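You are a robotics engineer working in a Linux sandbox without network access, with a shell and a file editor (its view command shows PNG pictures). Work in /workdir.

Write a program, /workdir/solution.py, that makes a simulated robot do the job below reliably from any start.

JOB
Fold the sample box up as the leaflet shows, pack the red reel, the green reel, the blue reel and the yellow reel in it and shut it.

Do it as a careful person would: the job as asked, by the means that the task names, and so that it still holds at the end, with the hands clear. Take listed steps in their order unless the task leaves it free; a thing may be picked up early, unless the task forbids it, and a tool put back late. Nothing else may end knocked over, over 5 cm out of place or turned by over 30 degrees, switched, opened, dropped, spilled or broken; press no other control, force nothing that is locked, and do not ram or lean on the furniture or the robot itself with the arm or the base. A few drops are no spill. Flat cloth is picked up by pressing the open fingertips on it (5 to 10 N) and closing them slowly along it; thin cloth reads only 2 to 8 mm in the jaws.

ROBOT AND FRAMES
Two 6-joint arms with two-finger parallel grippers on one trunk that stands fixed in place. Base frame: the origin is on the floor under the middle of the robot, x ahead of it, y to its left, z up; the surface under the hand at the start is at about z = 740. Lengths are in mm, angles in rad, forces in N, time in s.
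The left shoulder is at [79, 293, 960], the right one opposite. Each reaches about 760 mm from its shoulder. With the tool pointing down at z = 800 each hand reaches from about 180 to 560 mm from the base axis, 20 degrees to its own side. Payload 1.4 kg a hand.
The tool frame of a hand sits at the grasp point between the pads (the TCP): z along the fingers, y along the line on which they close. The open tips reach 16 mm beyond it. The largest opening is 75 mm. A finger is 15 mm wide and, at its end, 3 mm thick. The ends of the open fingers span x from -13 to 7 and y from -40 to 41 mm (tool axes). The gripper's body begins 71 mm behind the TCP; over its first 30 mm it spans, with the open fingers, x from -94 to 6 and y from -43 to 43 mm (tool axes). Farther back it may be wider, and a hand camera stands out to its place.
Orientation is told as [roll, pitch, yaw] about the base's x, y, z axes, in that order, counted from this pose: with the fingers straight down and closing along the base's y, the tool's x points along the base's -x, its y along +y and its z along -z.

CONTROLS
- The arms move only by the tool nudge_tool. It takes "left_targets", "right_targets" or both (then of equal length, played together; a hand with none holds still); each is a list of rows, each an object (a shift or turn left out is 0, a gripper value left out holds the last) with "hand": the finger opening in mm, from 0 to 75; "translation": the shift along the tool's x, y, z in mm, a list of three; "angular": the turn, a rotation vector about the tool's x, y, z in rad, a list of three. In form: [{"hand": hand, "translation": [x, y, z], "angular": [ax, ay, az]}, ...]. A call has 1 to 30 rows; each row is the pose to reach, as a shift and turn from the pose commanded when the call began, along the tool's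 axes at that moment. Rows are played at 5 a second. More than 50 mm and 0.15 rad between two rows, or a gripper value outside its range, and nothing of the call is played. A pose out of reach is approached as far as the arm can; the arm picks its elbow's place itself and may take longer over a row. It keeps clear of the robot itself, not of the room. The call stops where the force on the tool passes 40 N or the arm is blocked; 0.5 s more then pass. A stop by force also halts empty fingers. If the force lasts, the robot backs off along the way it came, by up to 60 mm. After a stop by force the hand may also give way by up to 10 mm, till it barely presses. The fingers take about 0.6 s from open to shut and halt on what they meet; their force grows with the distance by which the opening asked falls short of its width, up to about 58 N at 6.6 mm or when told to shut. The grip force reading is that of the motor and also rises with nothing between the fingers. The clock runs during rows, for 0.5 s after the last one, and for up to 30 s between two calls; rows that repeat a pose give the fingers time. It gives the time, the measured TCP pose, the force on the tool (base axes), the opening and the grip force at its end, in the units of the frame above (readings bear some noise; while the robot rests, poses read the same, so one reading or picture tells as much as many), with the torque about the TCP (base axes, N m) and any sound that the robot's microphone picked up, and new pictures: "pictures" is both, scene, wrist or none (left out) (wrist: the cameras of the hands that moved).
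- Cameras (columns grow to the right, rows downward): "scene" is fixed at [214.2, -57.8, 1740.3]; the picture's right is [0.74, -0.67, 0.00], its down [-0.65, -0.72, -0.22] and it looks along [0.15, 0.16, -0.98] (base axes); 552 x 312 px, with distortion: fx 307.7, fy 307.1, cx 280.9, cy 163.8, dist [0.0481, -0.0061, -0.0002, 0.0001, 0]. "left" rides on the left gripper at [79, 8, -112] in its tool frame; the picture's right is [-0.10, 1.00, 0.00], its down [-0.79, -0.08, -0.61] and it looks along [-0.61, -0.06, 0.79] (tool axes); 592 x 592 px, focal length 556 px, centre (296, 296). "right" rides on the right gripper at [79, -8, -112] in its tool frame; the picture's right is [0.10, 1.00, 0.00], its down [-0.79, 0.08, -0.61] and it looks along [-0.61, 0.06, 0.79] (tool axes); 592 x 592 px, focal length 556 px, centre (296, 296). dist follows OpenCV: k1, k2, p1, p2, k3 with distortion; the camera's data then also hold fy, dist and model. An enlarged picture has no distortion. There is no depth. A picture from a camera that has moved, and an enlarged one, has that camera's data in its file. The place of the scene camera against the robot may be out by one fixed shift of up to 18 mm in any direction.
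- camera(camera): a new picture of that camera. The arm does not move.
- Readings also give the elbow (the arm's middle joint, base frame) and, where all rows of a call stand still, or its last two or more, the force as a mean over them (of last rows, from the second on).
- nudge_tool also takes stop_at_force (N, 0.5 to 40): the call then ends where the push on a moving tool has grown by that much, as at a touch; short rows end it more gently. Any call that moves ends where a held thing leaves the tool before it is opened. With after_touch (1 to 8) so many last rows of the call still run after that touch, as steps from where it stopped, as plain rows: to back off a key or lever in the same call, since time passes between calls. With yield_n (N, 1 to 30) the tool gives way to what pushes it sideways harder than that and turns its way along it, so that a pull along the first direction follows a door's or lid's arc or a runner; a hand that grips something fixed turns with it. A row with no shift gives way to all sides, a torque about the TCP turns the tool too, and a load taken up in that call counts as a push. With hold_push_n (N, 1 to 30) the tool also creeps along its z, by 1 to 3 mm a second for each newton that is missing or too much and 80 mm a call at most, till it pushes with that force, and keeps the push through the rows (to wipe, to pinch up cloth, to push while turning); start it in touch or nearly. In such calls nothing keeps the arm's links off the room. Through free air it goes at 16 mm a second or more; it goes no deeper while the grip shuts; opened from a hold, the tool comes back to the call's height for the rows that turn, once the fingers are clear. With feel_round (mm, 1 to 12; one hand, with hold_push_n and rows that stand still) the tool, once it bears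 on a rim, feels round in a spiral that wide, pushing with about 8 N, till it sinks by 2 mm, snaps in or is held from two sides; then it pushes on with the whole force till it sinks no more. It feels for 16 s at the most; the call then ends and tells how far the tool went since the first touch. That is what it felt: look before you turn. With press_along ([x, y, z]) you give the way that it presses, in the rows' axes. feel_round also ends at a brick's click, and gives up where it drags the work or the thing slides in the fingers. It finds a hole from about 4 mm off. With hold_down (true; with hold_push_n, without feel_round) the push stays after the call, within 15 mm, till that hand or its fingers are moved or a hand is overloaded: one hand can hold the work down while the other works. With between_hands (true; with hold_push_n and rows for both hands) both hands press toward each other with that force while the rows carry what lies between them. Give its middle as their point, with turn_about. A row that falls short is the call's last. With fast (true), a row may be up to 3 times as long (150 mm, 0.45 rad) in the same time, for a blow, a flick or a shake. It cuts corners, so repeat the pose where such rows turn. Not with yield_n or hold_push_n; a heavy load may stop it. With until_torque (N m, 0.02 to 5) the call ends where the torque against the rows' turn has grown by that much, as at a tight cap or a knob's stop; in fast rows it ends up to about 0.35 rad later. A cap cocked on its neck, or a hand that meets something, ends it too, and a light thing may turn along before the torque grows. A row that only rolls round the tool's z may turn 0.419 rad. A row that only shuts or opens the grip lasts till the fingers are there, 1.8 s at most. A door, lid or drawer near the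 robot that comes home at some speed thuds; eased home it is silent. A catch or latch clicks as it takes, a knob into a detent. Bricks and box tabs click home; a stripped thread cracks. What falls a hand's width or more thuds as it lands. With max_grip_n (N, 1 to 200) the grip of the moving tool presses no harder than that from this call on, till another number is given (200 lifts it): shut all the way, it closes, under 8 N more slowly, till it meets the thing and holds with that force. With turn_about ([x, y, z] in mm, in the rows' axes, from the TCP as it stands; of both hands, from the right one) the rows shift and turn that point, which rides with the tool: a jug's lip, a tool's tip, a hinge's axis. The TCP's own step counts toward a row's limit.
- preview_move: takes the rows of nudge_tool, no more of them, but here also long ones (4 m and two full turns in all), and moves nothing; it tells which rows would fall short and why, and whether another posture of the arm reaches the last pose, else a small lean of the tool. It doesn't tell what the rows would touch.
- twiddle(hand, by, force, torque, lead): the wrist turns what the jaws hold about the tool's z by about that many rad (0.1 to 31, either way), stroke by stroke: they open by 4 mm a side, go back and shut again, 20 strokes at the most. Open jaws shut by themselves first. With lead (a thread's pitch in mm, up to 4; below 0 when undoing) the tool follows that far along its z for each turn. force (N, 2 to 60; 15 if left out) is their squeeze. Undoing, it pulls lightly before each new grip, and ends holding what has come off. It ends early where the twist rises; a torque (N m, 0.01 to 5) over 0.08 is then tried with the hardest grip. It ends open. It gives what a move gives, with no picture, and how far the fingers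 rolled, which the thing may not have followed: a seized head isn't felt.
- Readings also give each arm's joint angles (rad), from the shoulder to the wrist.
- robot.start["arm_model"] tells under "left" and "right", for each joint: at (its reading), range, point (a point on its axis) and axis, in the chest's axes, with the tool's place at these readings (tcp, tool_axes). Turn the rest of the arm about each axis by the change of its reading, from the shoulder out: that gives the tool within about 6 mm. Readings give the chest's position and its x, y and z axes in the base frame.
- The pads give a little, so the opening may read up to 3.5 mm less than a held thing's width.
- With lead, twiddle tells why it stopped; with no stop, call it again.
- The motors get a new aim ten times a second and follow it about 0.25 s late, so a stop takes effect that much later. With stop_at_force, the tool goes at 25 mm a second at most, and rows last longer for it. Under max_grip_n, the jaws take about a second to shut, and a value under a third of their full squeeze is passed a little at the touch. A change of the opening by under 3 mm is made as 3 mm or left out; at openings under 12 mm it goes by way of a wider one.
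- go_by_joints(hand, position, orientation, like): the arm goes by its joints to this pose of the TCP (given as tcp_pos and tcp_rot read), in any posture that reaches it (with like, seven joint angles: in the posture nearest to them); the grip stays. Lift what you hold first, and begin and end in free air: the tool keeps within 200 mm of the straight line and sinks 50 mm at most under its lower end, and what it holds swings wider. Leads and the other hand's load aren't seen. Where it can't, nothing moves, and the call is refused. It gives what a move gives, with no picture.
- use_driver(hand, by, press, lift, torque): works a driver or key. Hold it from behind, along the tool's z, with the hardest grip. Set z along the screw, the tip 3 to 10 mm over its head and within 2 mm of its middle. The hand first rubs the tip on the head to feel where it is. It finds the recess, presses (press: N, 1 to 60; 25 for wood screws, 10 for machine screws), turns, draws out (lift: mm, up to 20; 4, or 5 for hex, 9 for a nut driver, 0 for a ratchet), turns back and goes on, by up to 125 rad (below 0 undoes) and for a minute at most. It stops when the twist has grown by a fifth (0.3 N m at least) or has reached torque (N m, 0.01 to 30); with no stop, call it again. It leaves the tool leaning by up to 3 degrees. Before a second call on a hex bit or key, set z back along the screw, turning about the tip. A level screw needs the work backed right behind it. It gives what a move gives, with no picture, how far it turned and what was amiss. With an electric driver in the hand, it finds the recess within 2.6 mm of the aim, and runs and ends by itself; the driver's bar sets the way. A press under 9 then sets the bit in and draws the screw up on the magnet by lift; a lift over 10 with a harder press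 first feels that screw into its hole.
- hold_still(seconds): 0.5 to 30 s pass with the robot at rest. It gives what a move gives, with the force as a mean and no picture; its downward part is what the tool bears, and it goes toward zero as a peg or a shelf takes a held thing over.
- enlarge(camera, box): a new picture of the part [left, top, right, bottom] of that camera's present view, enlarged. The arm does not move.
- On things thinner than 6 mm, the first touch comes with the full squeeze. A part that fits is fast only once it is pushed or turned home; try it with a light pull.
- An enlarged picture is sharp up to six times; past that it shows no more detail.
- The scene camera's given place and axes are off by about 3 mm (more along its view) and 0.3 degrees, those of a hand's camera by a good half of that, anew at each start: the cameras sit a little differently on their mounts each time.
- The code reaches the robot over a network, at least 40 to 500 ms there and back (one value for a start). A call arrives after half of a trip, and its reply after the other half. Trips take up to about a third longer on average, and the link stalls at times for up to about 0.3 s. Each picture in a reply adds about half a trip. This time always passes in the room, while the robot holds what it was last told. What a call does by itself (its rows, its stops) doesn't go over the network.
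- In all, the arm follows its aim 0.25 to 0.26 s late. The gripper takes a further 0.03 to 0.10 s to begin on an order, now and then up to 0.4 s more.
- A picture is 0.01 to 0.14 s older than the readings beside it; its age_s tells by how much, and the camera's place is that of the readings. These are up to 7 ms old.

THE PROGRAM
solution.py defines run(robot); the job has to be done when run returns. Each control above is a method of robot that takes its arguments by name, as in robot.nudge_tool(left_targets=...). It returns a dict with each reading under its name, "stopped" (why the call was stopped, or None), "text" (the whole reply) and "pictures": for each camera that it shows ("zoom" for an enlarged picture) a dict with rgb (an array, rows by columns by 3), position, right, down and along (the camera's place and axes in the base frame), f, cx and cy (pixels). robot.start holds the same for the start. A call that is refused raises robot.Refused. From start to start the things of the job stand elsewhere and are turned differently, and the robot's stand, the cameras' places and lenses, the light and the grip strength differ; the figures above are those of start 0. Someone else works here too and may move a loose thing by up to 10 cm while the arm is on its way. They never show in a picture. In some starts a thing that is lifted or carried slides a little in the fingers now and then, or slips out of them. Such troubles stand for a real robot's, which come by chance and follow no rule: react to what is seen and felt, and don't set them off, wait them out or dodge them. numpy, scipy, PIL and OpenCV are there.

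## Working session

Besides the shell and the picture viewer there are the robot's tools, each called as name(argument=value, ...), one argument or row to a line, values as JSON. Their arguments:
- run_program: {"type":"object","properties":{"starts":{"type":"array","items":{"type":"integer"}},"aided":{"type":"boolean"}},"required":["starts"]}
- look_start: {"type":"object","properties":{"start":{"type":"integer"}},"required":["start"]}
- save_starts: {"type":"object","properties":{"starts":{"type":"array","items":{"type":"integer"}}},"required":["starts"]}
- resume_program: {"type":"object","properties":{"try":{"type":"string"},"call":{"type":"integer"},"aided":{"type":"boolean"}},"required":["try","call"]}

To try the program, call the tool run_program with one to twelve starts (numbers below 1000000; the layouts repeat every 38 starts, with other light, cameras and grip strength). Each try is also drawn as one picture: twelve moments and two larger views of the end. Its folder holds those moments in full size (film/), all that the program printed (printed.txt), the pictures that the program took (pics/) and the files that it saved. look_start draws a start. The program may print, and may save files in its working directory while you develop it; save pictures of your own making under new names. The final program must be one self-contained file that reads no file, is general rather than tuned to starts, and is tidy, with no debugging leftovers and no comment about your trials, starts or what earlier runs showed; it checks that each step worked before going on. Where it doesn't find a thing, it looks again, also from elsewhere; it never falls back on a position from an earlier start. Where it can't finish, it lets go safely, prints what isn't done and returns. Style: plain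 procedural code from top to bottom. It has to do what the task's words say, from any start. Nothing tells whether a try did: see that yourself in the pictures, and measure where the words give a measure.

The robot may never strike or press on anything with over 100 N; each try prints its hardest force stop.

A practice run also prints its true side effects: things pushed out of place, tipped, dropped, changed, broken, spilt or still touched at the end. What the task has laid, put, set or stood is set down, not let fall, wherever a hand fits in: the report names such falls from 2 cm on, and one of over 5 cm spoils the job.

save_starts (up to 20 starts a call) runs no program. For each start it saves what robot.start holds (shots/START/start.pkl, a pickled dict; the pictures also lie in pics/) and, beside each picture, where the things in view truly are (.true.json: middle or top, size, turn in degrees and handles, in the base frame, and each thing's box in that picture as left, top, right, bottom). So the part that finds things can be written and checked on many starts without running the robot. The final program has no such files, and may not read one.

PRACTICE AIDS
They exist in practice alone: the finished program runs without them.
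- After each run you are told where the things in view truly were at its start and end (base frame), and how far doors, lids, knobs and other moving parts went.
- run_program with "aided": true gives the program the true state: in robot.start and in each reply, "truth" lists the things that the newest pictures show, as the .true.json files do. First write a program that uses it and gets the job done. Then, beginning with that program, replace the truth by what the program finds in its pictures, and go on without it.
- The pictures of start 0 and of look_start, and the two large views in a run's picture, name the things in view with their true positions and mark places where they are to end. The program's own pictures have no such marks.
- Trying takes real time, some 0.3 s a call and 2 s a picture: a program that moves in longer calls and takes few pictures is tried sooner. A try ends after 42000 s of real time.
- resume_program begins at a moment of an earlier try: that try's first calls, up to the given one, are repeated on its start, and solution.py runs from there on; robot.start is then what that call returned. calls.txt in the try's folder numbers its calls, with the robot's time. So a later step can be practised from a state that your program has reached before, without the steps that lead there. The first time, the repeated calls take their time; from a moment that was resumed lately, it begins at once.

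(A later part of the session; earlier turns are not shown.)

run_program(
  starts=[38,41,43,45,49,55],
  aided=true,
)

```text
start 38: the program ran to its end; ended at 1995 s after 818 calls; force stops 0; side effects: none; picture: runs/143_start38/film.png
truly, at the start (base frame, mm): sample box middle [408.0, 40.0, 741.0], turned -78.0 degrees; reel middle [358.0, 402.0, 754.0], turned 152.0 degrees; sample box inside top [410.0, 41.0, 743.0], turned -78.0 degrees; reel middle [316.0, 322.0, 754.0], turned 152.0 degrees; reel middle [393.0, -199.0, 754.0], turned -117.0 degrees; reel middle [473.0, -239.0, 754.0], turned -117.0 degrees; sample box inner wall middle [261.0, 9.0, 741.0], turned to 0.0 degrees (shut 90.0, open 0.0); sample box wall top middle [288.0, 15.0, 741.0], turned to -0.0 degrees (shut 90.0, open 0.0); sample box right front ear middle [335.0, -83.0, 741.0], turned to -0.0 degrees (shut 90.0, open 0.0); sample box front wall middle [315.0, 21.0, 741.0], turned to -0.0 degrees (shut 90.0, open 0.0); sample box left front ear middle [291.0, 124.0, 741.0], turned to -0.0 degrees (shut 90.0, open 0.0); sample box left side middle [387.0, 144.0, 741.0], turned to -0.0 degrees (shut 90.0, open 0.0); first sample tray middle [337.0, 362.0, 746.0], turned 152.0 degrees; sample box right side middle [430.0, -63.0, 741.0], turned to -0.0 degrees (shut 90.0, open 0.0); sample box left back ear middle [480.0, 163.0, 741.0], turned to 0.0 degrees (shut 90.0, open 0.0); second sample tray middle [433.0, -219.0, 746.0], turned -117.0 degrees
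truly, at the end (base frame, mm): sample box middle [337.0, -1.0, 741.0], turned -97.0 degrees; sample box inside top [339.0, -1.0, 743.0], turned -97.0 degrees; first sample tray middle [337.0, 362.0, 746.0], turned 152.0 degrees; second sample tray middle [433.0, -219.0, 746.0], turned -117.0 degrees; sample box right side middle [327.0, -82.0, 766.0], turned to 89.3 degrees (shut 90.0, open 0.0); sample box left front ear middle [275.0, 59.0, 766.0], turned to 89.6 degrees (shut 90.0, open 0.0); sample box left side middle [347.0, 80.0, 766.0], turned to 90.0 degrees (shut 90.0, open 0.0); sample box left lid wing middle [351.0, 75.0, 771.0], turned to 90.0 degrees (shut 90.0, open 0.0); sample box wall top middle [269.0, 7.0, 790.0], turned to 87.3 degrees (shut 90.0, open 0.0); sample box front wall middle [266.0, 8.0, 766.0], turned to 89.4 degrees (shut 90.0, open 0.0); sample box lid flap middle [277.0, 6.0, 770.0], turned to 87.0 degrees (shut 90.0, open 0.0); sample box inner wall middle [273.0, 7.0, 766.0], turned to 91.8 degrees (shut 90.0, open 0.0); sample box lid middle [344.0, -2.0, 789.0], turned to 92.7 degrees (shut 90.0, open 0.0); sample box back wall middle [409.0, -10.0, 766.0], turned to 87.4 degrees (shut 90.0, open 0.0)
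truly, parts that move: sample box inner wall turns from 90 (shut) to 0 (open) degrees: 0 at the start, 0 to 110 on the way, 91.8 at the end; sample box wall top turns from 90 (shut) to 0 (open) degrees: -0 at the start, -0 to 97.6 on the way, 87.3 at the end; sample box right front ear turns from 90 (shut) to 0 (open) degrees: -0 at the start, -29.6 to 172 on the way, 89.6 at the end; sample box front wall turns from 90 (shut) to 0 (open) degrees: -0 at the start, -0 to 90.7 on the way, 89.4 at the end; sample box left front ear turns from 90 (shut) to 0 (open) degrees: -0 at the start, -27.1 to 172 on the way, 89.6 at the end; sample box left side turns from 90 (shut) to 0 (open) degrees: -0 at the start, -0 to 146.1 on the way, 90 at the end; sample box right side turns from 90 (shut) to 0 (open) degrees: -0 at the start, -0 to 147.4 on the way, 89.3 at the end; sample box left back ear turns from 90 (shut) to 0 (open) degrees: 0 at the start, -27 to 172 on the way, 89.4 at the end
Trying to fold the right side up: a move fell short.
Trying to shut the lid: a move was stopped in row 7 (right hand): the arm was blocked; the commanded pose is now the measured one.
The box is folded, packed and shut.

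start 41: the program ran to its end; ended at 1878 s after 802 calls; force stops 0; side effects: none; picture: runs/143_start41/film.png
truly, at the start (base frame, mm): sample box middle [421.0, 24.0, 741.0], turned -106.0 degrees; reel middle [497.0, 382.0, 754.0], turned -3.0 degrees; sample box inside top [423.0, 24.0, 743.0], turned -106.0 degrees; reel middle [502.0, 472.0, 754.0], turned -3.0 degrees; reel middle [479.0, -225.0, 754.0], turned -111.0 degrees; reel middle [563.0, -257.0, 754.0], turned -111.0 degrees; sample box left front ear middle [357.0, 153.0, 741.0], turned to -0.0 degrees (shut 90.0, open 0.0); sample box left side middle [451.0, 126.0, 741.0], turned to -0.0 degrees (shut 90.0, open 0.0); sample box wall top middle [303.0, 59.0, 741.0], turned to -0.0 degrees (shut 90.0, open 0.0); sample box front wall middle [329.0, 51.0, 741.0], turned to -0.0 degrees (shut 90.0, open 0.0); sample box inner wall middle [277.0, 66.0, 741.0], turned to 0.0 degrees (shut 90.0, open 0.0); sample box left back ear middle [542.0, 99.0, 741.0], turned to 0.0 degrees (shut 90.0, open 0.0); sample box right front ear middle [298.0, -50.0, 741.0], turned to -0.0 degrees (shut 90.0, open 0.0); sample box back wall middle [513.0, -3.0, 741.0], turned to -0.0 degrees (shut 90.0, open 0.0); sample box right side middle [392.0, -77.0, 741.0], turned to -0.0 degrees (shut 90.0, open 0.0); first sample tray middle [500.0, 427.0, 746.0], turned -3.0 degrees
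truly, at the end (base frame, mm): sample box middle [367.0, 12.0, 741.0], turned -87.0 degrees; reel middle [347.0, 45.0, 753.0], turned -24.0 degrees; sample box left side middle [363.0, 94.0, 766.0], turned to 90.0 degrees (shut 90.0, open 0.0); sample box left lid wing middle [367.0, 90.0, 773.0], turned to 90.0 degrees (shut 90.0, open 0.0); sample box left front ear middle [296.0, 61.0, 766.0], turned to 89.6 degrees (shut 90.0, open 0.0); sample box right side middle [371.0, -69.0, 766.0], turned to 90.0 degrees (shut 90.0, open 0.0); sample box wall top middle [298.0, 9.0, 790.0], turned to 87.4 degrees (shut 90.0, open 0.0); second sample tray middle [521.0, -241.0, 746.0], turned -111.0 degrees; sample box lid flap middle [307.0, 9.0, 773.0], turned to 88.0 degrees (shut 90.0, open 0.0); sample box front wall middle [295.0, 9.0, 766.0], turned to 89.4 degrees (shut 90.0, open 0.0); sample box inner wall middle [302.0, 9.0, 766.0], turned to 91.7 degrees (shut 90.0, open 0.0); sample box lid middle [374.0, 13.0, 791.0], turned to 91.4 degrees (shut 90.0, open 0.0); first sample tray middle [500.0, 427.0, 746.0], turned -3.0 degrees; sample box back wall middle [440.0, 16.0, 766.0], turned to 87.3 degrees (shut 90.0, open 0.0)
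truly, parts that move: sample box left front ear turns from 90 (shut) to 0 (open) degrees: -0 at the start, -27.1 to 172 on the way, 89.6 at the end; sample box left side turns from 90 (shut) to 0 (open) degrees: -0 at the start, -0 to 146.2 on the way, 90 at the end; sample box wall top turns from 90 (shut) to 0 (open) degrees: -0 at the start, -0 to 98 on the way, 87.4 at the end; sample box front wall turns from 90 (shut) to 0 (open) degrees: -0 at the start, -0 to 90.7 on the way, 89.4 at the end; sample box inner wall turns from 90 (shut) to 0 (open) degrees: 0 at the start, 0 to 110.3 on the way, 91.7 at the end; sample box left back ear turns from 90 (shut) to 0 (open) degrees: 0 at the start, -27 to 172 on the way, 89.5 at the end; sample box right front ear turns from 90 (shut) to 0 (open) degrees: -0 at the start, -28.7 to 172 on the way, 89.6 at the end; sample box back wall turns from 90 (shut) to 0 (open) degrees: -0 at the start, -1 to 90.6 on the way, 87.3 at the end
The box is folded, packed and shut.

start 43: the program ran to its end; ended at 1943 s after 788 calls; force stops 0; side effects: none; picture: runs/143_start43/film.png
truly, at the start (base frame, mm): sample box middle [403.0, 73.0, 741.0], turned -96.0 degrees; reel middle [322.0, 439.0, 754.0], turned -106.0 degrees; sample box inside top [404.0, 73.0, 743.0], turned -96.0 degrees; reel middle [409.0, 414.0, 754.0], turned -106.0 degrees; reel middle [381.0, -209.0, 754.0], turned 86.0 degrees; reel middle [291.0, -202.0, 754.0], turned 86.0 degrees; sample box right front ear middle [294.0, -21.0, 741.0], turned to -0.0 degrees (shut 90.0, open 0.0); sample box wall top middle [280.0, 87.0, 741.0], turned to -0.0 degrees (shut 90.0, open 0.0); sample box front wall middle [307.0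, 84.0, 741.0], turned to -0.0 degrees (shut 90.0, open 0.0); sample box inner wall middle [253.0, 90.0, 741.0], turned to 0.0 degrees (shut 90.0, open 0.0); sample box right side middle [391.0, -32.0, 741.0], turned to -0.0 degrees (shut 90.0, open 0.0); sample box left front ear middle [317.0, 189.0, 741.0], turned to -0.0 degrees (shut 90.0, open 0.0); second sample tray middle [336.0, -206.0, 746.0], turned 86.0 degrees; first sample tray middle [365.0, 426.0, 746.0], turned -106.0 degrees; sample box left side middle [414.0, 178.0, 741.0], turned to -0.0 degrees (shut 90.0, open 0.0); sample box right back ear middle [486.0, -42.0, 741.0], turned to 0.0 degrees (shut 90.0, open 0.0)
truly, at the end (base frame, mm): sample box middle [381.0, -1.0, 741.0], turned -93.0 degrees; second sample tray middle [336.0, -206.0, 746.0], turned 86.0 degrees; first sample tray middle [365.0, 426.0, 746.0], turned -106.0 degrees; sample box left front ear middle [315.0, 54.0, 766.0], turned to 89.6 degrees (shut 90.0, open 0.0); sample box left side middle [384.0, 81.0, 766.0], turned to 89.8 degrees (shut 90.0, open 0.0); sample box left lid wing middle [388.0, 76.0, 771.0], turned to 90.4 degrees (shut 90.0, open 0.0); sample box right side middle [377.0, -83.0, 766.0], turned to 89.2 degrees (shut 90.0, open 0.0); sample box wall top middle [312.0, 2.0, 790.0], turned to 86.7 degrees (shut 90.0, open 0.0); sample box front wall middle [309.0, 2.0, 766.0], turned to 89.4 degrees (shut 90.0, open 0.0); sample box lid flap middle [321.0, 2.0, 770.0], turned to 87.6 degrees (shut 90.0, open 0.0); sample box inner wall middle [316.0, 2.0, 766.0], turned to 92.4 degrees (shut 90.0, open 0.0); sample box lid middle [388.0, -1.0, 790.0], turned to 92.1 degrees (shut 90.0, open 0.0);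 sample box back wall middle [453.0, -4.0, 766.0], turned to 87.8 degrees (shut 90.0, open 0.0)
truly, parts that move: sample box right front ear turns from 90 (shut) to 0 (open) degrees: -0 at the start, -23.4 to 172 on the way, 89.6 at the end; sample box wall top turns from 90 (shut) to 0 (open) degrees: -0 at the start, -0 to 97.9 on the way, 86.7 at the end; sample box front wall turns from 90 (shut) to 0 (open) degrees: -0 at the start, -0 to 90.7 on the way, 89.4 at the end; sample box inner wall turns from 90 (shut) to 0 (open) degrees: 0 at the start, 0 to 110.5 on the way, 92.4 at the end; sample box right side turns from 90 (shut) to 0 (open) degrees: -0 at the start, -0 to 144.8 on the way, 89.2 at the end; sample box left front ear turns from 90 (shut) to 0 (open) degrees: -0 at the start, -19.2 to 172 on the way, 89.6 at the end; sample box left side turns from 90 (shut) to 0 (open) degrees: -0 at the start, -0 to 143.2 on the way, 89.8 at the end; sample box right back ear turns from 90 (shut) to 0 (open) degrees: 0 at the start, -23.3 to 172 on the way, 89.4 at the end
The box is folded, packed and shut.

start 45: the program ran to its end; ended at 1759 s after 753 calls; force stops 0; side effects: none; picture: runs/143_start45/film.png
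truly, at the start (base frame, mm): sample box middle [306.0, -21.0, 741.0], turned -90.0 degrees; reel middle [336.0, 304.0, 754.0], turned 93.0 degrees; sample box inside top [307.0, -21.0, 743.0], turned -90.0 degrees; reel middle [246.0, 299.0, 754.0], turned 93.0 degrees; reel middle [303.0, -382.0, 754.0], turned -19.0 degrees; reel middle [332.0, -297.0, 754.0], turned -19.0 degrees; sample box right side middle [306.0, -126.0, 741.0], turned to -0.0 degrees (shut 90.0, open 0.0); sample box right front ear middle [209.0, -127.0, 741.0], turned to -0.0 degrees (shut 90.0, open 0.0); sample box right back ear middle [401.0, -126.0, 741.0], turned to 0.0 degrees (shut 90.0, open 0.0); sample box left side middle [305.0, 85.0, 741.0], turned to -0.0 degrees (shut 90.0, open 0.0); sample box front wall middle [210.0, -21.0, 741.0], turned to -0.0 degrees (shut 90.0, open 0.0); sample box back wall middle [401.0, -20.0, 741.0], turned to -0.0 degrees (shut 90.0, open 0.0); sample box wall top middle [182.0, -22.0, 741.0], turned to -0.0 degrees (shut 90.0, open 0.0); sample box left front ear middle [207.0, 84.0, 741.0], turned to -0.0 degrees (shut 90.0, open 0.0); sample box left back ear middle [400.0, 85.0, 741.0], turned to 0.0 degrees (shut 90.0, open 0.0); sample box inner wall middle [155.0, -22.0, 741.0], turned to 0.0 degrees (shut 90.0, open 0.0)
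truly, at the end (base frame, mm): sample box inside top [368.0, 10.0, 743.0], turned -89.0 degrees; reel middle [342.0, 44.0, 753.0], turned 179.0 degrees; first sample tray middle [291.0, 301.0, 746.0], turned 93.0 degrees; second sample tray middle [317.0, -340.0, 746.0], turned -19.0 degrees; sample box left side middle [365.0, 91.0, 766.0], turned to 89.9 degrees (shut 90.0, open 0.0); sample box left lid wing middle [369.0, 87.0, 771.0], turned to 89.5 degrees (shut 90.0, open 0.0); sample box left front ear middle [297.0, 60.0, 766.0], turned to 89.6 degrees (shut 90.0, open 0.0); sample box right side middle [368.0, -72.0, 766.0], turned to 90.0 degrees (shut 90.0, open 0.0); sample box wall top middle [298.0, 8.0, 790.0], turned to 87.1 degrees (shut 90.0, open 0.0); sample box front wall middle [295.0, 8.0, 766.0], turned to 89.4 degrees (shut 90.0, open 0.0); sample box lid flap middle [306.0, 8.0, 769.0], turned to 86.8 degrees (shut 90.0, open 0.0); sample box inner wall middle [302.0, 8.0, 766.0], turned to 92.1 degrees (shut 90.0, open 0.0); sample box lid middle [374.0, 10.0, 789.0], turned to 92.8 degrees (shut 90.0, open 0.0); sample box back wall middle [439.0, 11.0, 766.0], turned to 87.4 degrees (shut 90.0, open 0.0)
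truly, parts that move: sample box right side turns from 90 (shut) to 0 (open) degrees: -0 at the start, -0 to 145 on the way, 90 at the end; sample box right front ear turns from 90 (shut) to 0 (open) degrees: -0 at the start, -23.9 to 172 on the way, 89.6 at the end; sample box right back ear turns from 90 (shut) to 0 (open) degrees: 0 at the start, -23.9 to 172 on the way, 89.4 at the end; sample box left side turns from 90 (shut) to 0 (open) degrees: -0 at the start, -0 to 145.8 on the way, 89.9 at the end; sample box front wall turns from 90 (shut) to 0 (open) degrees: -0 at the start, -0 to 90.7 on the way, 89.4 at the end; sample box back wall turns from 90 (shut) to 0 (open) degrees: -0 at the start, -1 to 90.5 on the way, 87.4 at the end; sample box wall top turns from 90 (shut) to 0 (open) degrees: -0 at the start, -0 to 98 on the way, 87.1 at the end; sample box left front ear turns from 90 (shut) to 0 (open) degrees: -0 at the start, -26.3 to 172 on the way, 89.6 at the end
The box is folded, packed and shut.

start 49: the program ran to its end; ended at 2280 s after 885 calls; force stops 2, the hardest at 54 N; side effects: none; picture: runs/143_start49/film.png
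truly, at the start (base frame, mm): sample box middle [412.0, 100.0, 741.0], turned -81.0 degrees; reel middle [439.0, 366.0, 754.0], turned 114.0 degrees; sample box inside top [413.0, 100.0, 743.0], turned -81.0 degrees; reel middle [357.0, 329.0, 754.0], turned 114.0 degrees; reel middle [409.0, -188.0, 754.0], turned 85.0 degrees; reel middle [320.0, -180.0, 754.0], turned 85.0 degrees; sample box right front ear middle [332.0, -20.0, 741.0], turned to -0.0 degrees (shut 90.0, open 0.0); first sample tray middle [398.0, 347.0, 746.0], turned 114.0 degrees; sample box left side middle [396.0, 204.0, 741.0], turned to -0.0 degrees (shut 90.0, open 0.0); sample box left front ear middle [299.0, 189.0, 741.0], turned to -0.0 degrees (shut 90.0, open 0.0); sample box inner wall middle [263.0, 77.0, 741.0], turned to 0.0 degrees (shut 90.0, open 0.0); sample box wall top middle [290.0, 81.0, 741.0], turned to -0.0 degrees (shut 90.0, open 0.0); sample box front wall middle [317.0, 85.0, 741.0], turned to -0.0 degrees (shut 90.0, open 0.0); sample box left back ear middle [490.0, 218.0, 741.0], turned to 0.0 degrees (shut 90.0, open 0.0); sample box right side middle [428.0, -5.0, 741.0], turned to -0.0 degrees (shut 90.0, open 0.0); second sample tray middle [365.0, -184.0, 746.0], turned 85.0 degrees
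truly, at the end (base frame, mm): sample box middle [340.0, -5.0, 741.0], turned -97.0 degrees; reel middle [382.0, 24.0, 753.0], turned 95.0 degrees; sample box inside top [341.0, -6.0, 743.0], turned -97.0 degrees; reel middle [330.0, 31.0, 753.0], turned 99.0 degrees; reel middle [371.0, -43.0, 753.0], turned 61.0 degrees; reel middle [316.0, -39.0, 753.0], turned 55.0 degrees; first sample tray middle [398.0, 347.0, 746.0], turned 114.0 degrees; second sample tray middle [365.0, -184.0, 746.0], turned 85.0 degrees; sample box right side middle [329.0, -87.0, 766.0], turned to 89.1 degrees (shut 90.0, open 0.0); sample box left front ear middle [278.0, 55.0, 766.0], turned to 89.6 degrees (shut 90.0, open 0.0); sample box left side middle [350.0, 76.0, 766.0], turned to 89.9 degrees (shut 90.0, open 0.0); sample box right lid wing middle [415.0, -92.0, 848.0], turned to 92.4 degrees (shut 90.0, open 0.0); sample box left lid wing middle [435.0, 60.0, 848.0], turned to 90.1 degrees (shut 90.0, open 0.0); sample box wall top middle [272.0, 4.0, 790.0], turned to 87.4 degrees (shut 90.0, open 0.0); sample box front wall middle [268.0, 4.0, 766.0], turned to 89.4 degrees (shut 90.0, open 0.0); sample box inner wall middle [275.0, 3.0, 766.0], turned to 91.8 degrees (shut 90.0, open 0.0)
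truly, parts that move: sample box right front ear turns from 90 (shut) to 0 (open) degrees: -0 at the start, -31.6 to 172 on the way, 89.6 at the end; sample box left side turns from 90 (shut) to 0 (open) degrees: -0 at the start, -0 to 145.9 on the way, 89.9 at the end; sample box left front ear turns from 90 (shut) to 0 (open) degrees: -0 at the start, -26.5 to 172 on the way, 89.6 at the end; sample box inner wall turns from 90 (shut) to 0 (open) degrees: 0 at the start, 0 to 108.8 on the way, 91.8 at the end; sample box wall top turns from 90 (shut) to 0 (open) degrees: -0 at the start, -0 to 97.6 on the way, 87.4 at the end; sample box front wall turns from 90 (shut) to 0 (open) degrees: -0 at the start, -0 to 90.7 on the way, 89.4 at the end; sample box left back ear turns from 90 (shut) to 0 (open) degrees: 0 at the start, -26.5 to 172 on the way, 91.4 at the end; sample box right side turns from 90 (shut) to 0 (open) degrees: -0 at the start, -0 to 147.8 on the way, 89.1 at the end
Trying to roll the front wall over: a move was stopped in row 4 (left hand): the force on the tool passed its limit at 40 N (the readings are from after the stop); the commanded pose is now the measured one.
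Trying to shut the lid: a move was stopped in row 6 (right hand): the arm was blocked; the commanded pose is now the measured one.
Letting go: a move was stopped in row 26 (right hand): the force on the tool passed its limit at 54 N (the readings are from after the stop); the commanded pose is now the measured one.
Trying to shut the lid: a move fell short.
Trying to shut the lid: a move was stopped in row 6 (right hand): the arm was blocked; the commanded pose is now the measured one.
Not done: shut the lid.

start 55: the program ran to its end; ended at 1121 s after 376 calls; force stops 0; side effects: none; picture: runs/143_start55/film.png
truly, at the start (base frame, mm): sample box middle [426.0, 15.0, 741.0], turned -62.0 degrees; reel middle [415.0, 393.0, 754.0], turned -74.0 degrees; sample box inside top [427.0, 16.0, 743.0], turned -62.0 degrees; reel middle [502.0, 419.0, 754.0], turned -74.0 degrees; reel middle [458.0, -230.0, 754.0], turned 109.0 degrees; reel middle [373.0, -259.0, 754.0], turned 109.0 degrees; sample box inner wall middle [293.0, -56.0, 741.0], turned to 0.0 degrees (shut 90.0, open 0.0); sample box wall top middle [317.0, -43.0, 741.0], turned to -0.0 degrees (shut 90.0, open 0.0); sample box front wall middle [341.0, -30.0, 741.0], turned to -0.0 degrees (shut 90.0, open 0.0); sample box right front ear middle [390.0, -124.0, 741.0], turned to -0.0 degrees (shut 90.0, open 0.0); sample box left front ear middle [290.0, 62.0, 741.0], turned to -0.0 degrees (shut 90.0, open 0.0); sample box right side middle [476.0, -78.0, 741.0], turned to -0.0 degrees (shut 90.0, open 0.0); sample box left side middle [376.0, 108.0, 741.0], turned to -0.0 degrees (shut 90.0, open 0.0); second sample tray middle [416.0, -244.0, 746.0], turned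 109.0 degrees; first sample tray middle [458.0, 406.0, 746.0], turned -74.0 degrees; sample box back wall middle [510.0, 60.0, 741.0], turned to -0.0 degrees (shut 90.0, open 0.0)
truly, at the end (base frame, mm): sample box middle [365.0, -15.0, 742.0], turned -82.0 degrees; sample box inside top [367.0, -15.0, 743.0], turned -82.0 degrees; reel middle [502.0, 419.0, 754.0], turned -74.0 degrees; reel middle [458.0, -230.0, 754.0], turned 109.0 degrees; reel middle [373.0, -259.0, 754.0], turned 109.0 degrees; sample box right front ear middle [283.0, -133.0, 741.0], turned to 0.0 degrees (shut 90.0, open 0.0); second sample tray middle [416.0, -245.0, 746.0], turned 109.0 degrees; sample box left front ear middle [255.0, 76.0, 742.0], turned to 0.0 degrees (shut 90.0, open 0.0); sample box right side middle [379.0, -120.0, 741.0], turned to -0.0 degrees (shut 90.0, open 0.0); sample box left side middle [351.0, 90.0, 742.0], turned to -0.0 degrees (shut 90.0, open 0.0); first sample tray middle [458.0, 406.0, 746.0], turned -74.0 degrees; sample box inner wall middle [216.0, -35.0, 742.0], turned to -0.0 degrees (shut 90.0, open 0.0); sample box wall top middle [243.0, -32.0, 742.0], turned to -0.0 degrees (shut 90.0, open 0.0); sample box front wall middle [270.0, -28.0, 742.0], turned to 0.0 degrees (shut 90.0, open 0.0); sample box left back ear middle [446.0, 102.0, 742.0], turned to -0.0 degrees (shut 90.0, open 0.0); sample box right back ear middle [474.0, -107.0, 742.0], turned to 0.0 degrees (shut 90.0, open 0.0)
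truly, parts that move: sample box inner wall turns from 90 (shut) to 0 (open) degrees: 0 at the start, 0 to 0 on the way, -0 at the end; sample box wall top turns from 90 (shut) to 0 (open) degrees: -0 at the start, -0 to -0 on the way, -0 at the end; sample box front wall turns from 90 (shut) to 0 (open) degrees: -0 at the start, -0 to -0 on the way, 0 at the end; sample box right front ear turns from 90 (shut) to 0 (open) degrees: -0 at the start, -0 to -0 on the way, 0 at the end; sample box left front ear turns from 90 (shut) to 0 (open) degrees: -0 at the start, -0 to -0 on the way, 0 at the end; sample box right side turns from 90 (shut) to 0 (open) degrees: -0 at the start, -0 to -0 on the way, -0 at the end; sample box left side turns from 90 (shut) to 0 (open) degrees: -0 at the start, -0 to -0 on the way, -0 at the end; sample box back wall turns from 90 (shut) to 0 (open) degrees: -0 at the start, -0 to -0 on the way, -0 at the end
Trying to lay the blank ready: the box does not stay in its place.
Trying to lay the blank ready: the box does not stay in its place.
Trying to lay the blank ready: the box does not stay in its place.
Not done: lay the blank ready, fold the left side up, fold the right side up, fold the left ears in, fold the right ears in, roll the front wall over, fold the tuck up, fold the left wing up, fold the right wing up, crease the back wall, pack the red reel, pack the green reel, pack the blue reel, pack the yellow reel, shut the lid.
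```

```bash
cd /workdir; cat src/a_arm.py
```

```text
"""Folds a roll-front mailer from its flat blank, packs four reels in it and shuts it.

Lengths are in mm.  The box frame has its origin on the table under the middle of the box's
floor, u towards the lid, v to the left and z up.
"""
import re
from contextlib import suppress
from types import SimpleNamespace

import cv2
import numpy as np
from scipy.optimize import least_squares, minimize
from scipy.spatial.distance import cdist
from scipy.spatial.transform import Rotation

TABLE = 740.0
HANDS = ('left', 'right')
SIDE = {'left': 1, 'right': -1}
OTHER = {'left': 'right', 'right': 'left'}
X, Y, UP = np.eye(3)

# What is known at present: the box's place (x, y, heading), the angles of its creases in degrees, the trays and the arms.
now = SimpleNamespace(robot=None, reply=None, sounds='', box=None, first_x=None, folds={}, trays=[], arms={})


class Trouble(Exception):
    """A step did not go as planned."""


class OutOfReach(Trouble):
    """A hand could not get all the way to where it was sent."""


# ---------------------------------------------------------------- kinematics

JOINTS = [0, 1, 3, 4, 5, 6]                                  # the joints that move
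STIFFNESS = np.array([80, 80, 80, 10, 10, 10.0])             # N m / rad
FRICTION = np.array([4, 13, 11, 10, 8, 8.0]) / 1000          # rad by which a joint trails its aim
PLAY = np.array([2.4, 0, 0, 0, 0, 0]) / 1000                 # backlash behind the encoders, rad
LEAST_ELBOW = .4                                             # a straighter arm misjudges the force on its tool
LONGEST_LEAD = 136                                           # a tool that rests farther from its aim is taken for blocked
FLEX = 0.1                                                   # give behind the encoders, as a share of the motor's
# An arm's errors: joint zeros, shift and turn of its foot, shift and turn of its camera.
ERROR_SPREAD = np.array([.01, .03, .03, .06, .03, .03, 8, 4, 3, .012, .02, .025, 1.3, 1.3, 1.3, .003, .003, .003])


def turn(axis, angle):
    x, y, z = axis
    cross = np.array([[0, -z, y], [z, 0, -x], [-y, x, 0]])
    return np.eye(3) + np.sin(angle) * cross + (1 - np.cos(angle)) * cross @ cross


def matrix(rotvec):
    return Rotation.from_rotvec(rotvec).as_matrix()


def vector(rotation):
    return Rotation.from_matrix(rotation).as_rotvec()


DOWN = np.diag([-1.0, 1.0, -1.0])


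def facing(heading, lean=0.0):
    """Tool axes with the camera looking along the heading and the fingers leaning that way."""
    return turn(UP, heading) @ turn(Y, -lean) @ DOWN


def forward(arm, q):
    """Nominal tool position, tool axes and Jacobian at the joint angles q."""
    R, shift, points, axes = np.eye(3), np.zeros(3), [], []
    for point, axis, angle in zip(arm.points, arm.axes, q - arm.zero):
        points.append(R @ point + shift)
        axes.append(R @ axis)
        step = turn(axis, angle)
        shift, R = shift + R @ (point - step @ point), R @ step
    p, axes = R @ arm.tcp + shift, np.array(axes)
    return p, R @ arm.tool, np.vstack([np.cross(axes, p - np.array(points)).T, axes.T])


def inverse(arm, p, R, q):
    """Joint angles near q that put the tool at a true pose, and how far they miss it."""
    foot, tilt = arm.points[0], matrix(arm.error[9:12])
    p, R = foot + tilt.T @ (p - foot - arm.error[6:9]), tilt.T @ R
    weight = np.array([1, 1, 1, 200, 200, 200.0])
    for _ in range(60):
        at, axes, J = forward(arm, q)
        miss = np.r_[p - at, vector(R @ axes.T)] * weight
        if np.abs(miss).max() < .05:
            break
        J = J * weight[:, None]
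        step = np.linalg.solve(J.T @ J + 25 * np.eye(6), J.T @ miss)
        q = q + step * min(1, .4 / np.abs(step).max())
    return q, np.abs(miss).max()


def true_pose(arm, q, error=None):
    """Tool pose at the true joint angles q, with the foot where it really stands."""
    error = arm.error if error is None else error
    p, R, _ = forward(arm, q)
    foot, tilt = arm.points[0], matrix(error[9:12])
    return foot + error[6:9] + tilt @ (p - foot), tilt @ R


def joints_read(hand):
    return np.array(now.reply[hand + '_joint angles'])[JOINTS]


def joints_unflexed(hand):
    """The joint readings, less the give that the encoders do not see."""
    arm, q = now.arms[hand], joints_read(hand)
    return q - FLEX * (arm.aim - q) - PLAY * arm.trail / FRICTION


def tool_pose(hand):
    arm = now.arms[hand]
    return true_pose(arm, joints_unflexed(hand) + arm.error[:6])


def opening(hand):
    return now.reply[hand + '_opening']


# ---------------------------------------------------------------- motion

def call(control, **arguments):
    try:
        reply = getattr(now.robot, control)(**arguments)
    except now.robot.Refused as refusal:
        raise Trouble(f'{control} was refused: {refusal}')
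    if 'left_tcp_pos' in reply:
        now.reply = reply
    now.sounds += ' '.join(line for line in reply['text'].split('\n') if line.startswith('heard'))
    return reply


def way(at, axes, tip=(0, 0, 0), push=(0, 0, 0), jaw=None, rows=None, twist=(0, 0, 0)):
    """A waypoint: the tool point `tip` is to be at `at`, and to give the force `push` and the torque `twist` (N mm)."""
    return dict(at=np.array(at, float), axes=axes, tip=np.array(tip, float), push=np.array(push, float), jaw=jaw, rows=rows,
                twist=np.array(twist, float))


def take_reading(hand):
    """Takes the arm's measured pose for its commanded one, as the robot does after a stop."""
    arm = now.arms[hand]
    arm.sent = np.array(now.reply[hand + '_tcp_pos']), Rotation.from_euler('xyz', now.reply[hand + '_tcp_rot']).as_matrix() @ DOWN
    arm.aim, arm.trail = joints_read(hand), np.zeros(6)
    arm.q = arm.aim + arm.error[:6]
    arm.goal = way(*true_pose(arm, arm.q))


def anchor(hand):
    """Commands the arm to where it is, so that the next rows start from a known pose."""
    take_reading(hand)
    call('go_by_joints', hand=hand, position=list(now.reply[hand + '_tcp_pos']), orientation=list(now.reply[hand + '_tcp_rot']))


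def set_up(robot):
    now.robot, now.reply = robot, robot.start
    chest = np.array(robot.start['chest position'])
    for hand in HANDS:
        model = robot.start['arm_model'][hand]
        axes = np.array(model['axis'])[JOINTS]
        now.arms[hand] = SimpleNamespace(
            zero=np.array(model['at'])[JOINTS], limits=np.array(model['range'])[JOINTS],
            points=np.array(model['point'])[JOINTS] + chest, axes=axes / np.linalg.norm(axes, axis=1)[:, None],
            tcp=np.array(model['tcp']) + chest, tool=Rotation.from_matrix(np.array(model['tool_axes']).T).as_matrix(),
            error=np.zeros(18), load_from=None)
        now.arms[hand].limits[2, 0] = LEAST_ELBOW
        anchor(hand)


def between(start, end, step, angle, least=1):
    """Poses from just after `start` up to `end`, at most a step and an angle apart."""
    swing = vector(start[1].T @ end[1])
    n = int(max(least, np.ceil(np.linalg.norm(end[0] - start[0]) / step), np.ceil(np.linalg.norm(swing) / angle)))
    return [(start[0] + (end[0] - start[0]) * i / n, start[1] @ matrix(swing * i / n)) for i in range(1, n + 1)]


def filled_in(hand, ways, step):
    """One waypoint for each row of the path through `ways`."""
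    last, rows = now.arms[hand].goal, []
    for w in ways:
        if w['jaw'] is None:
            w = dict(w, jaw=last['jaw'])
        jaw = opening(hand) if last['jaw'] is None else last['jaw']
        start = last['at'] + last['axes'] @ (w['tip'] - last['tip']), last['axes']
        poses = between(start, (w['at'], w['axes']), step, .11, w['rows'] or max(1, np.linalg.norm(w['push'] - last['push']) // 6))
        for i, (at, axes) in enumerate(poses, 1):
            share = i / len(poses)
            push, twist = (last[key] + (w[key] - last[key]) * share for key in ('push', 'twist'))
            rows.append(way(at, axes, w['tip'], push, None if w['jaw'] is None else jaw + (w['jaw'] - jaw) * share, twist=twist))
        last = w
    return rows


def leaning(arm, w, q, lowest, highest):
    """Joint angles within bounds that bring the tool's point to a waypoint, and whether a slight lean is enough for that."""
    def miss(q):
        p, R = true_pose(arm, q)
        return np.r_[p + R @ w['tip'] - w['at'], 15 * vector(R @ w['axes'].T)]

    fit = least_squares(miss, np.clip(q, lowest + .001, highest - .001), bounds=(lowest, highest))
    return fit.x, np.linalg.norm(fit.fun) < 3.5


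def aims(hand, rows):
    """For each row the joints' aim, led by their friction and by the give that its push needs."""
    arm = now.arms[hand]
    q, trail, out = arm.q, arm.trail, []
    for row in rows:
        reached, miss = inverse(arm, row['at'] - row['axes'] @ row['tip'], row['axes'], q)
        q, trail = reached, np.clip(trail + 3 * (reached - q), -FRICTION, FRICTION)
        _, R, J = forward(arm, q)
        torque = J.T @ np.r_[row['push'], np.cross(R @ row['tip'], row['push']) + row['twist']] / 1000
        lead = (1 + FLEX) * (trail + torque / STIFFNESS) + PLAY * trail / FRICTION - arm.error[:6]
        lowest, highest = (arm.limits + [.01, -.01]).T - lead
        possible = miss < 1 and (lowest < q).all() and (q < highest).all()
        if not possible:
            q, possible = leaning(arm, row, q, lowest, highest)
        out.append(SimpleNamespace(q=q, trail=trail, aim=q + lead, goal=row, possible=possible, pose=forward(arm, q + lead)[:2]))
    return out


def move(step=30, settle=1, options=None, **paths):
    """Moves the named hands through their waypoints together."""
    rows = {hand: filled_in(hand, ways if isinstance(ways, list) else [ways], step) for hand, ways in paths.items()}
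    count = max(map(len, rows.values())) + settle
    plans = {hand: aims(hand, r + r[-1:] * (count - len(r))) for hand, r in rows.items()}
    for hand, plan in plans.items():
        for row in plan:
            if not row.possible:
                raise OutOfReach(f'the {hand} hand cannot reach {row.goal["at"].round()}')
    while count:
        count -= play({hand: plan[-count:] for hand, plan in plans.items()}, options or {})


def play(plans, options):
    """Sends as much of the plans as one call takes, and tells how many of their rows are done."""
    targets, numbers, poses = {hand: [] for hand in plans}, [], {hand: now.arms[hand].sent for hand in plans}
    for number, rows in enumerate(zip(*plans.values())):
        parts = max(len(between(poses[hand], row.pose, 48, .145)) for hand, row in zip(plans, rows))
        if len(numbers) + parts > 30:
            break
        numbers += [number] * parts
        for hand, row in zip(plans, rows):
            start, axes = now.arms[hand].sent
            jaw = {} if row.goal['jaw'] is None else {'hand': float(np.clip(row.goal['jaw'], 0, 75))}
            targets[hand] += [dict(jaw, translation=(axes.T @ (p - start)).tolist(), angular=vector(axes.T @ R).tolist())
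                              for p, R in between(poses[hand], row.pose, 48, .145, parts)]
            poses[hand] = row.pose
    reply = call('nudge_tool', **{hand + '_targets': rows for hand, rows in targets.items()}, **options)
    if reply['stopped'] or 'out of reach' in reply['text']:
        idle = {hand: now.arms[hand].goal for hand in HANDS if hand not in plans}
        for hand in HANDS:
            (take_reading if reply['stopped'] else anchor)(hand)
        slipped = re.search(r'row (\d+) \((\w+) hand\): the held thing left', reply['text'])
        if not reply['stopped']:
            raise OutOfReach('a move fell short')
        if not slipped or not targets[slipped[2]][int(slipped[1]) - 1].get('hand'):
            raise Trouble(f"a move was {reply['stopped']}")
        if idle:                                             # the open fingers only brushed something: carry on
            move(**idle)
        return numbers[int(slipped[1]) - 1]
    for hand, plan in plans.items():
        arm, row = now.arms[hand], plan[numbers[-1]]
        arm.sent, arm.q, arm.trail, arm.aim, arm.goal = row.pose, row.q, row.trail, row.aim, row.goal
    return numbers[-1] + 1


def lag(hand):
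    """How far the tool's point is from its waypoint."""
    w = now.arms[hand].goal
    p, R = tool_pose(hand)
    return w['at'] - p - R @ w['tip']


def needed_push(hand, most):
    """The push that takes up most of the hand's lag."""
    arm = now.arms[hand]
    _, R, J = forward(arm, arm.q)
    J = J[:3] + np.cross(J[3:].T, R @ arm.goal['tip']).T
    push = arm.goal['push'] + .7 * np.linalg.solve(J * (1 + FLEX) / STIFFNESS @ J.T / 1000, lag(hand))
    return push * min(1, most / np.linalg.norm(push))


def bearable(hand, w):
    """The share of a waypoint's push that the soft arm can keep up at rest."""
    row, = aims(hand, [w])
    return min(1, LONGEST_LEAD / np.linalg.norm(row.pose[0] - forward(now.arms[hand], row.q)[0]))


def travel(hand, goal, height=885):
    """Waypoints up, across in joint space and down to the goal."""
    arm = now.arms[hand]
    ends = []
    for w in arm.goal, goal:
        p = w['at'] - w['axes'] @ w['tip']
        ends.append((np.array([p[0], p[1], max(p[2], height)]), w['axes']))
    lowest, highest = (arm.limits + [.04, -.04]).T + arm.error[:6]
    start, end = inverse(arm, *ends[0], arm.q)[0], posture(hand, *ends[1])
    ways = []
    for q in np.linspace(start, end, int(np.abs(end - start).max() / .15) + 2):
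        p, R = true_pose(arm, q)
        q = inverse(arm, np.maximum(p, [-np.inf, -np.inf, height]), R, q)[0]
        ways.append(way(*true_pose(arm, np.clip(q, lowest, highest))))
    ways[-1]['jaw'] = goal['jaw']
    return ways + [goal]


def posture(hand, p, R):
    """The elbow-up joint angles for a pose, with the wrist rolled the short way."""
    arm = now.arms[hand]
    reach = p - arm.points[0]
    azimuth = np.arctan2(reach[1], reach[0])
    heading = np.arctan2(-R[0, 1], R[1, 1])
    roll = (heading - azimuth + np.pi) % (2 * np.pi) - np.pi
    sense = np.sign(arm.axes[0][2])
    return inverse(arm, p, R, np.array([sense * azimuth, .6, 1.7, 1, 1.57, -sense * roll]))[0]


def in_reach(hand, w, margin=.04):
    arm, p = now.arms[hand], w['at'] - w['axes'] @ w['tip']
    q, miss = inverse(arm, p, w['axes'], posture(hand, p, w['axes']))
    q = q - arm.error[:6]
    return miss < 1 and np.minimum(q - arm.limits[:, 0], arm.limits[:, 1] - q).min() > margin


def park(*hands):
    for hand in hands:
        rest = way([250, SIDE[hand] * 300, 930], facing(0), jaw=75)
        try:
            move(**{hand: travel(hand, rest)})
        except OutOfReach:                                   # the robot has kept the arm off its own body on the way
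            move(**{hand: travel(hand, rest)})


def raised(w, height):
    return dict(w, at=w['at'] + UP * height)


def stay(hand, push):
    """The waypoint where a hand has really got to."""
    w = now.arms[hand].goal
    return dict(w, at=w['at'] - lag(hand), push=np.array(push, float), twist=np.zeros(3), rows=3)


def grip(hand, w, force):
    """Shuts the fingers at a waypoint and tells the opening that is left."""
    now.arms[hand].goal['jaw'] = 0
    move(settle=2, options=dict(max_grip_n=force), **{hand: dict(w, jaw=0, rows=5)})
    return opening(hand)


def lift_off(hand, height=70):
    w = now.arms[hand].goal
    move(**{hand: [way(w['at'], w['axes'], w['tip']), way(w['at'] + UP * height, w['axes'], w['tip'])]})


def work(hand, ways, holder=None, most=16, down=None, least=None):
    """Takes a hand through waypoints with whatever push they need, while the holder takes that push up."""
    held = holder and now.arms[holder].goal
    for w in ways:
        push = needed_push(hand, most)
        if least is not None:
            push = push + least * max(0, 1 - push @ least / (least @ least))
        paths = {hand: dict(w, push=push if down is None else np.r_[push[:2], -down])}
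        if holder:
            level = paths[hand]['push'] * [1, 1, 0] * .7
            paths[holder] = dict(held, push=held['push'] * UP - level, twist=-np.cross(w['at'] - held['at'], level) * UP)
        move(**paths)


def ease_off(hand, ways, holder):
    """Takes a hand back through waypoints while its push dies away."""
    push, held = now.arms[hand].goal['push'], now.arms[holder].goal
    move(**{hand: [dict(w, push=push * max(0, 1 - 2 * i / len(ways))) for i, w in enumerate(ways, 1)],
            holder: dict(held, push=held['push'] * UP, twist=np.zeros(3), rows=len(ways) // 2)})


def let_go():
    """Takes both hands off whatever they were at, and parks them; what they carry goes back to where it came from."""
    for hand in HANDS:
        origin, now.arms[hand].load_from = now.arms[hand].load_from, None
        if origin and opening(hand) > 40:
            move(step=15, **{hand: travel(hand, raised(origin, 70), 835) + [origin]})
        eased = dict(stay(hand, (0, 0, 0)), jaw=None)
        with suppress(OutOfReach):
            move(options=dict(max_grip_n=200), **{hand: [eased, dict(eased, jaw=min(75, opening(hand) + 20))]})
    for hand in sorted(HANDS, key=lambda hand: -tool_pose(hand)[0][2]):
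        p, R = tool_pose(hand)
        for back, up in (25, 60), (25, 30), (0, 30), (25, 0):
            ways = [way(p - R[:, 2] * back, R), way(p - R[:, 2] * back + UP * up, R)]
            if p[2] < 915 and all(row.possible for row in aims(hand, filled_in(hand, ways, 12))):
                with suppress(OutOfReach):
                    move(step=12, **{hand: ways})
                break
        anchor(hand)
        park(hand)


def in_box(u, v, z):
    """A point of the box frame in the base frame."""
    return turn(UP, now.box[2]) @ [u, v, z] + [now.box[0], now.box[1], TABLE]


def with_box(axes):
    """Axes or a direction of the box frame in the base frame."""
    return turn(UP, now.box[2]) @ axes
```

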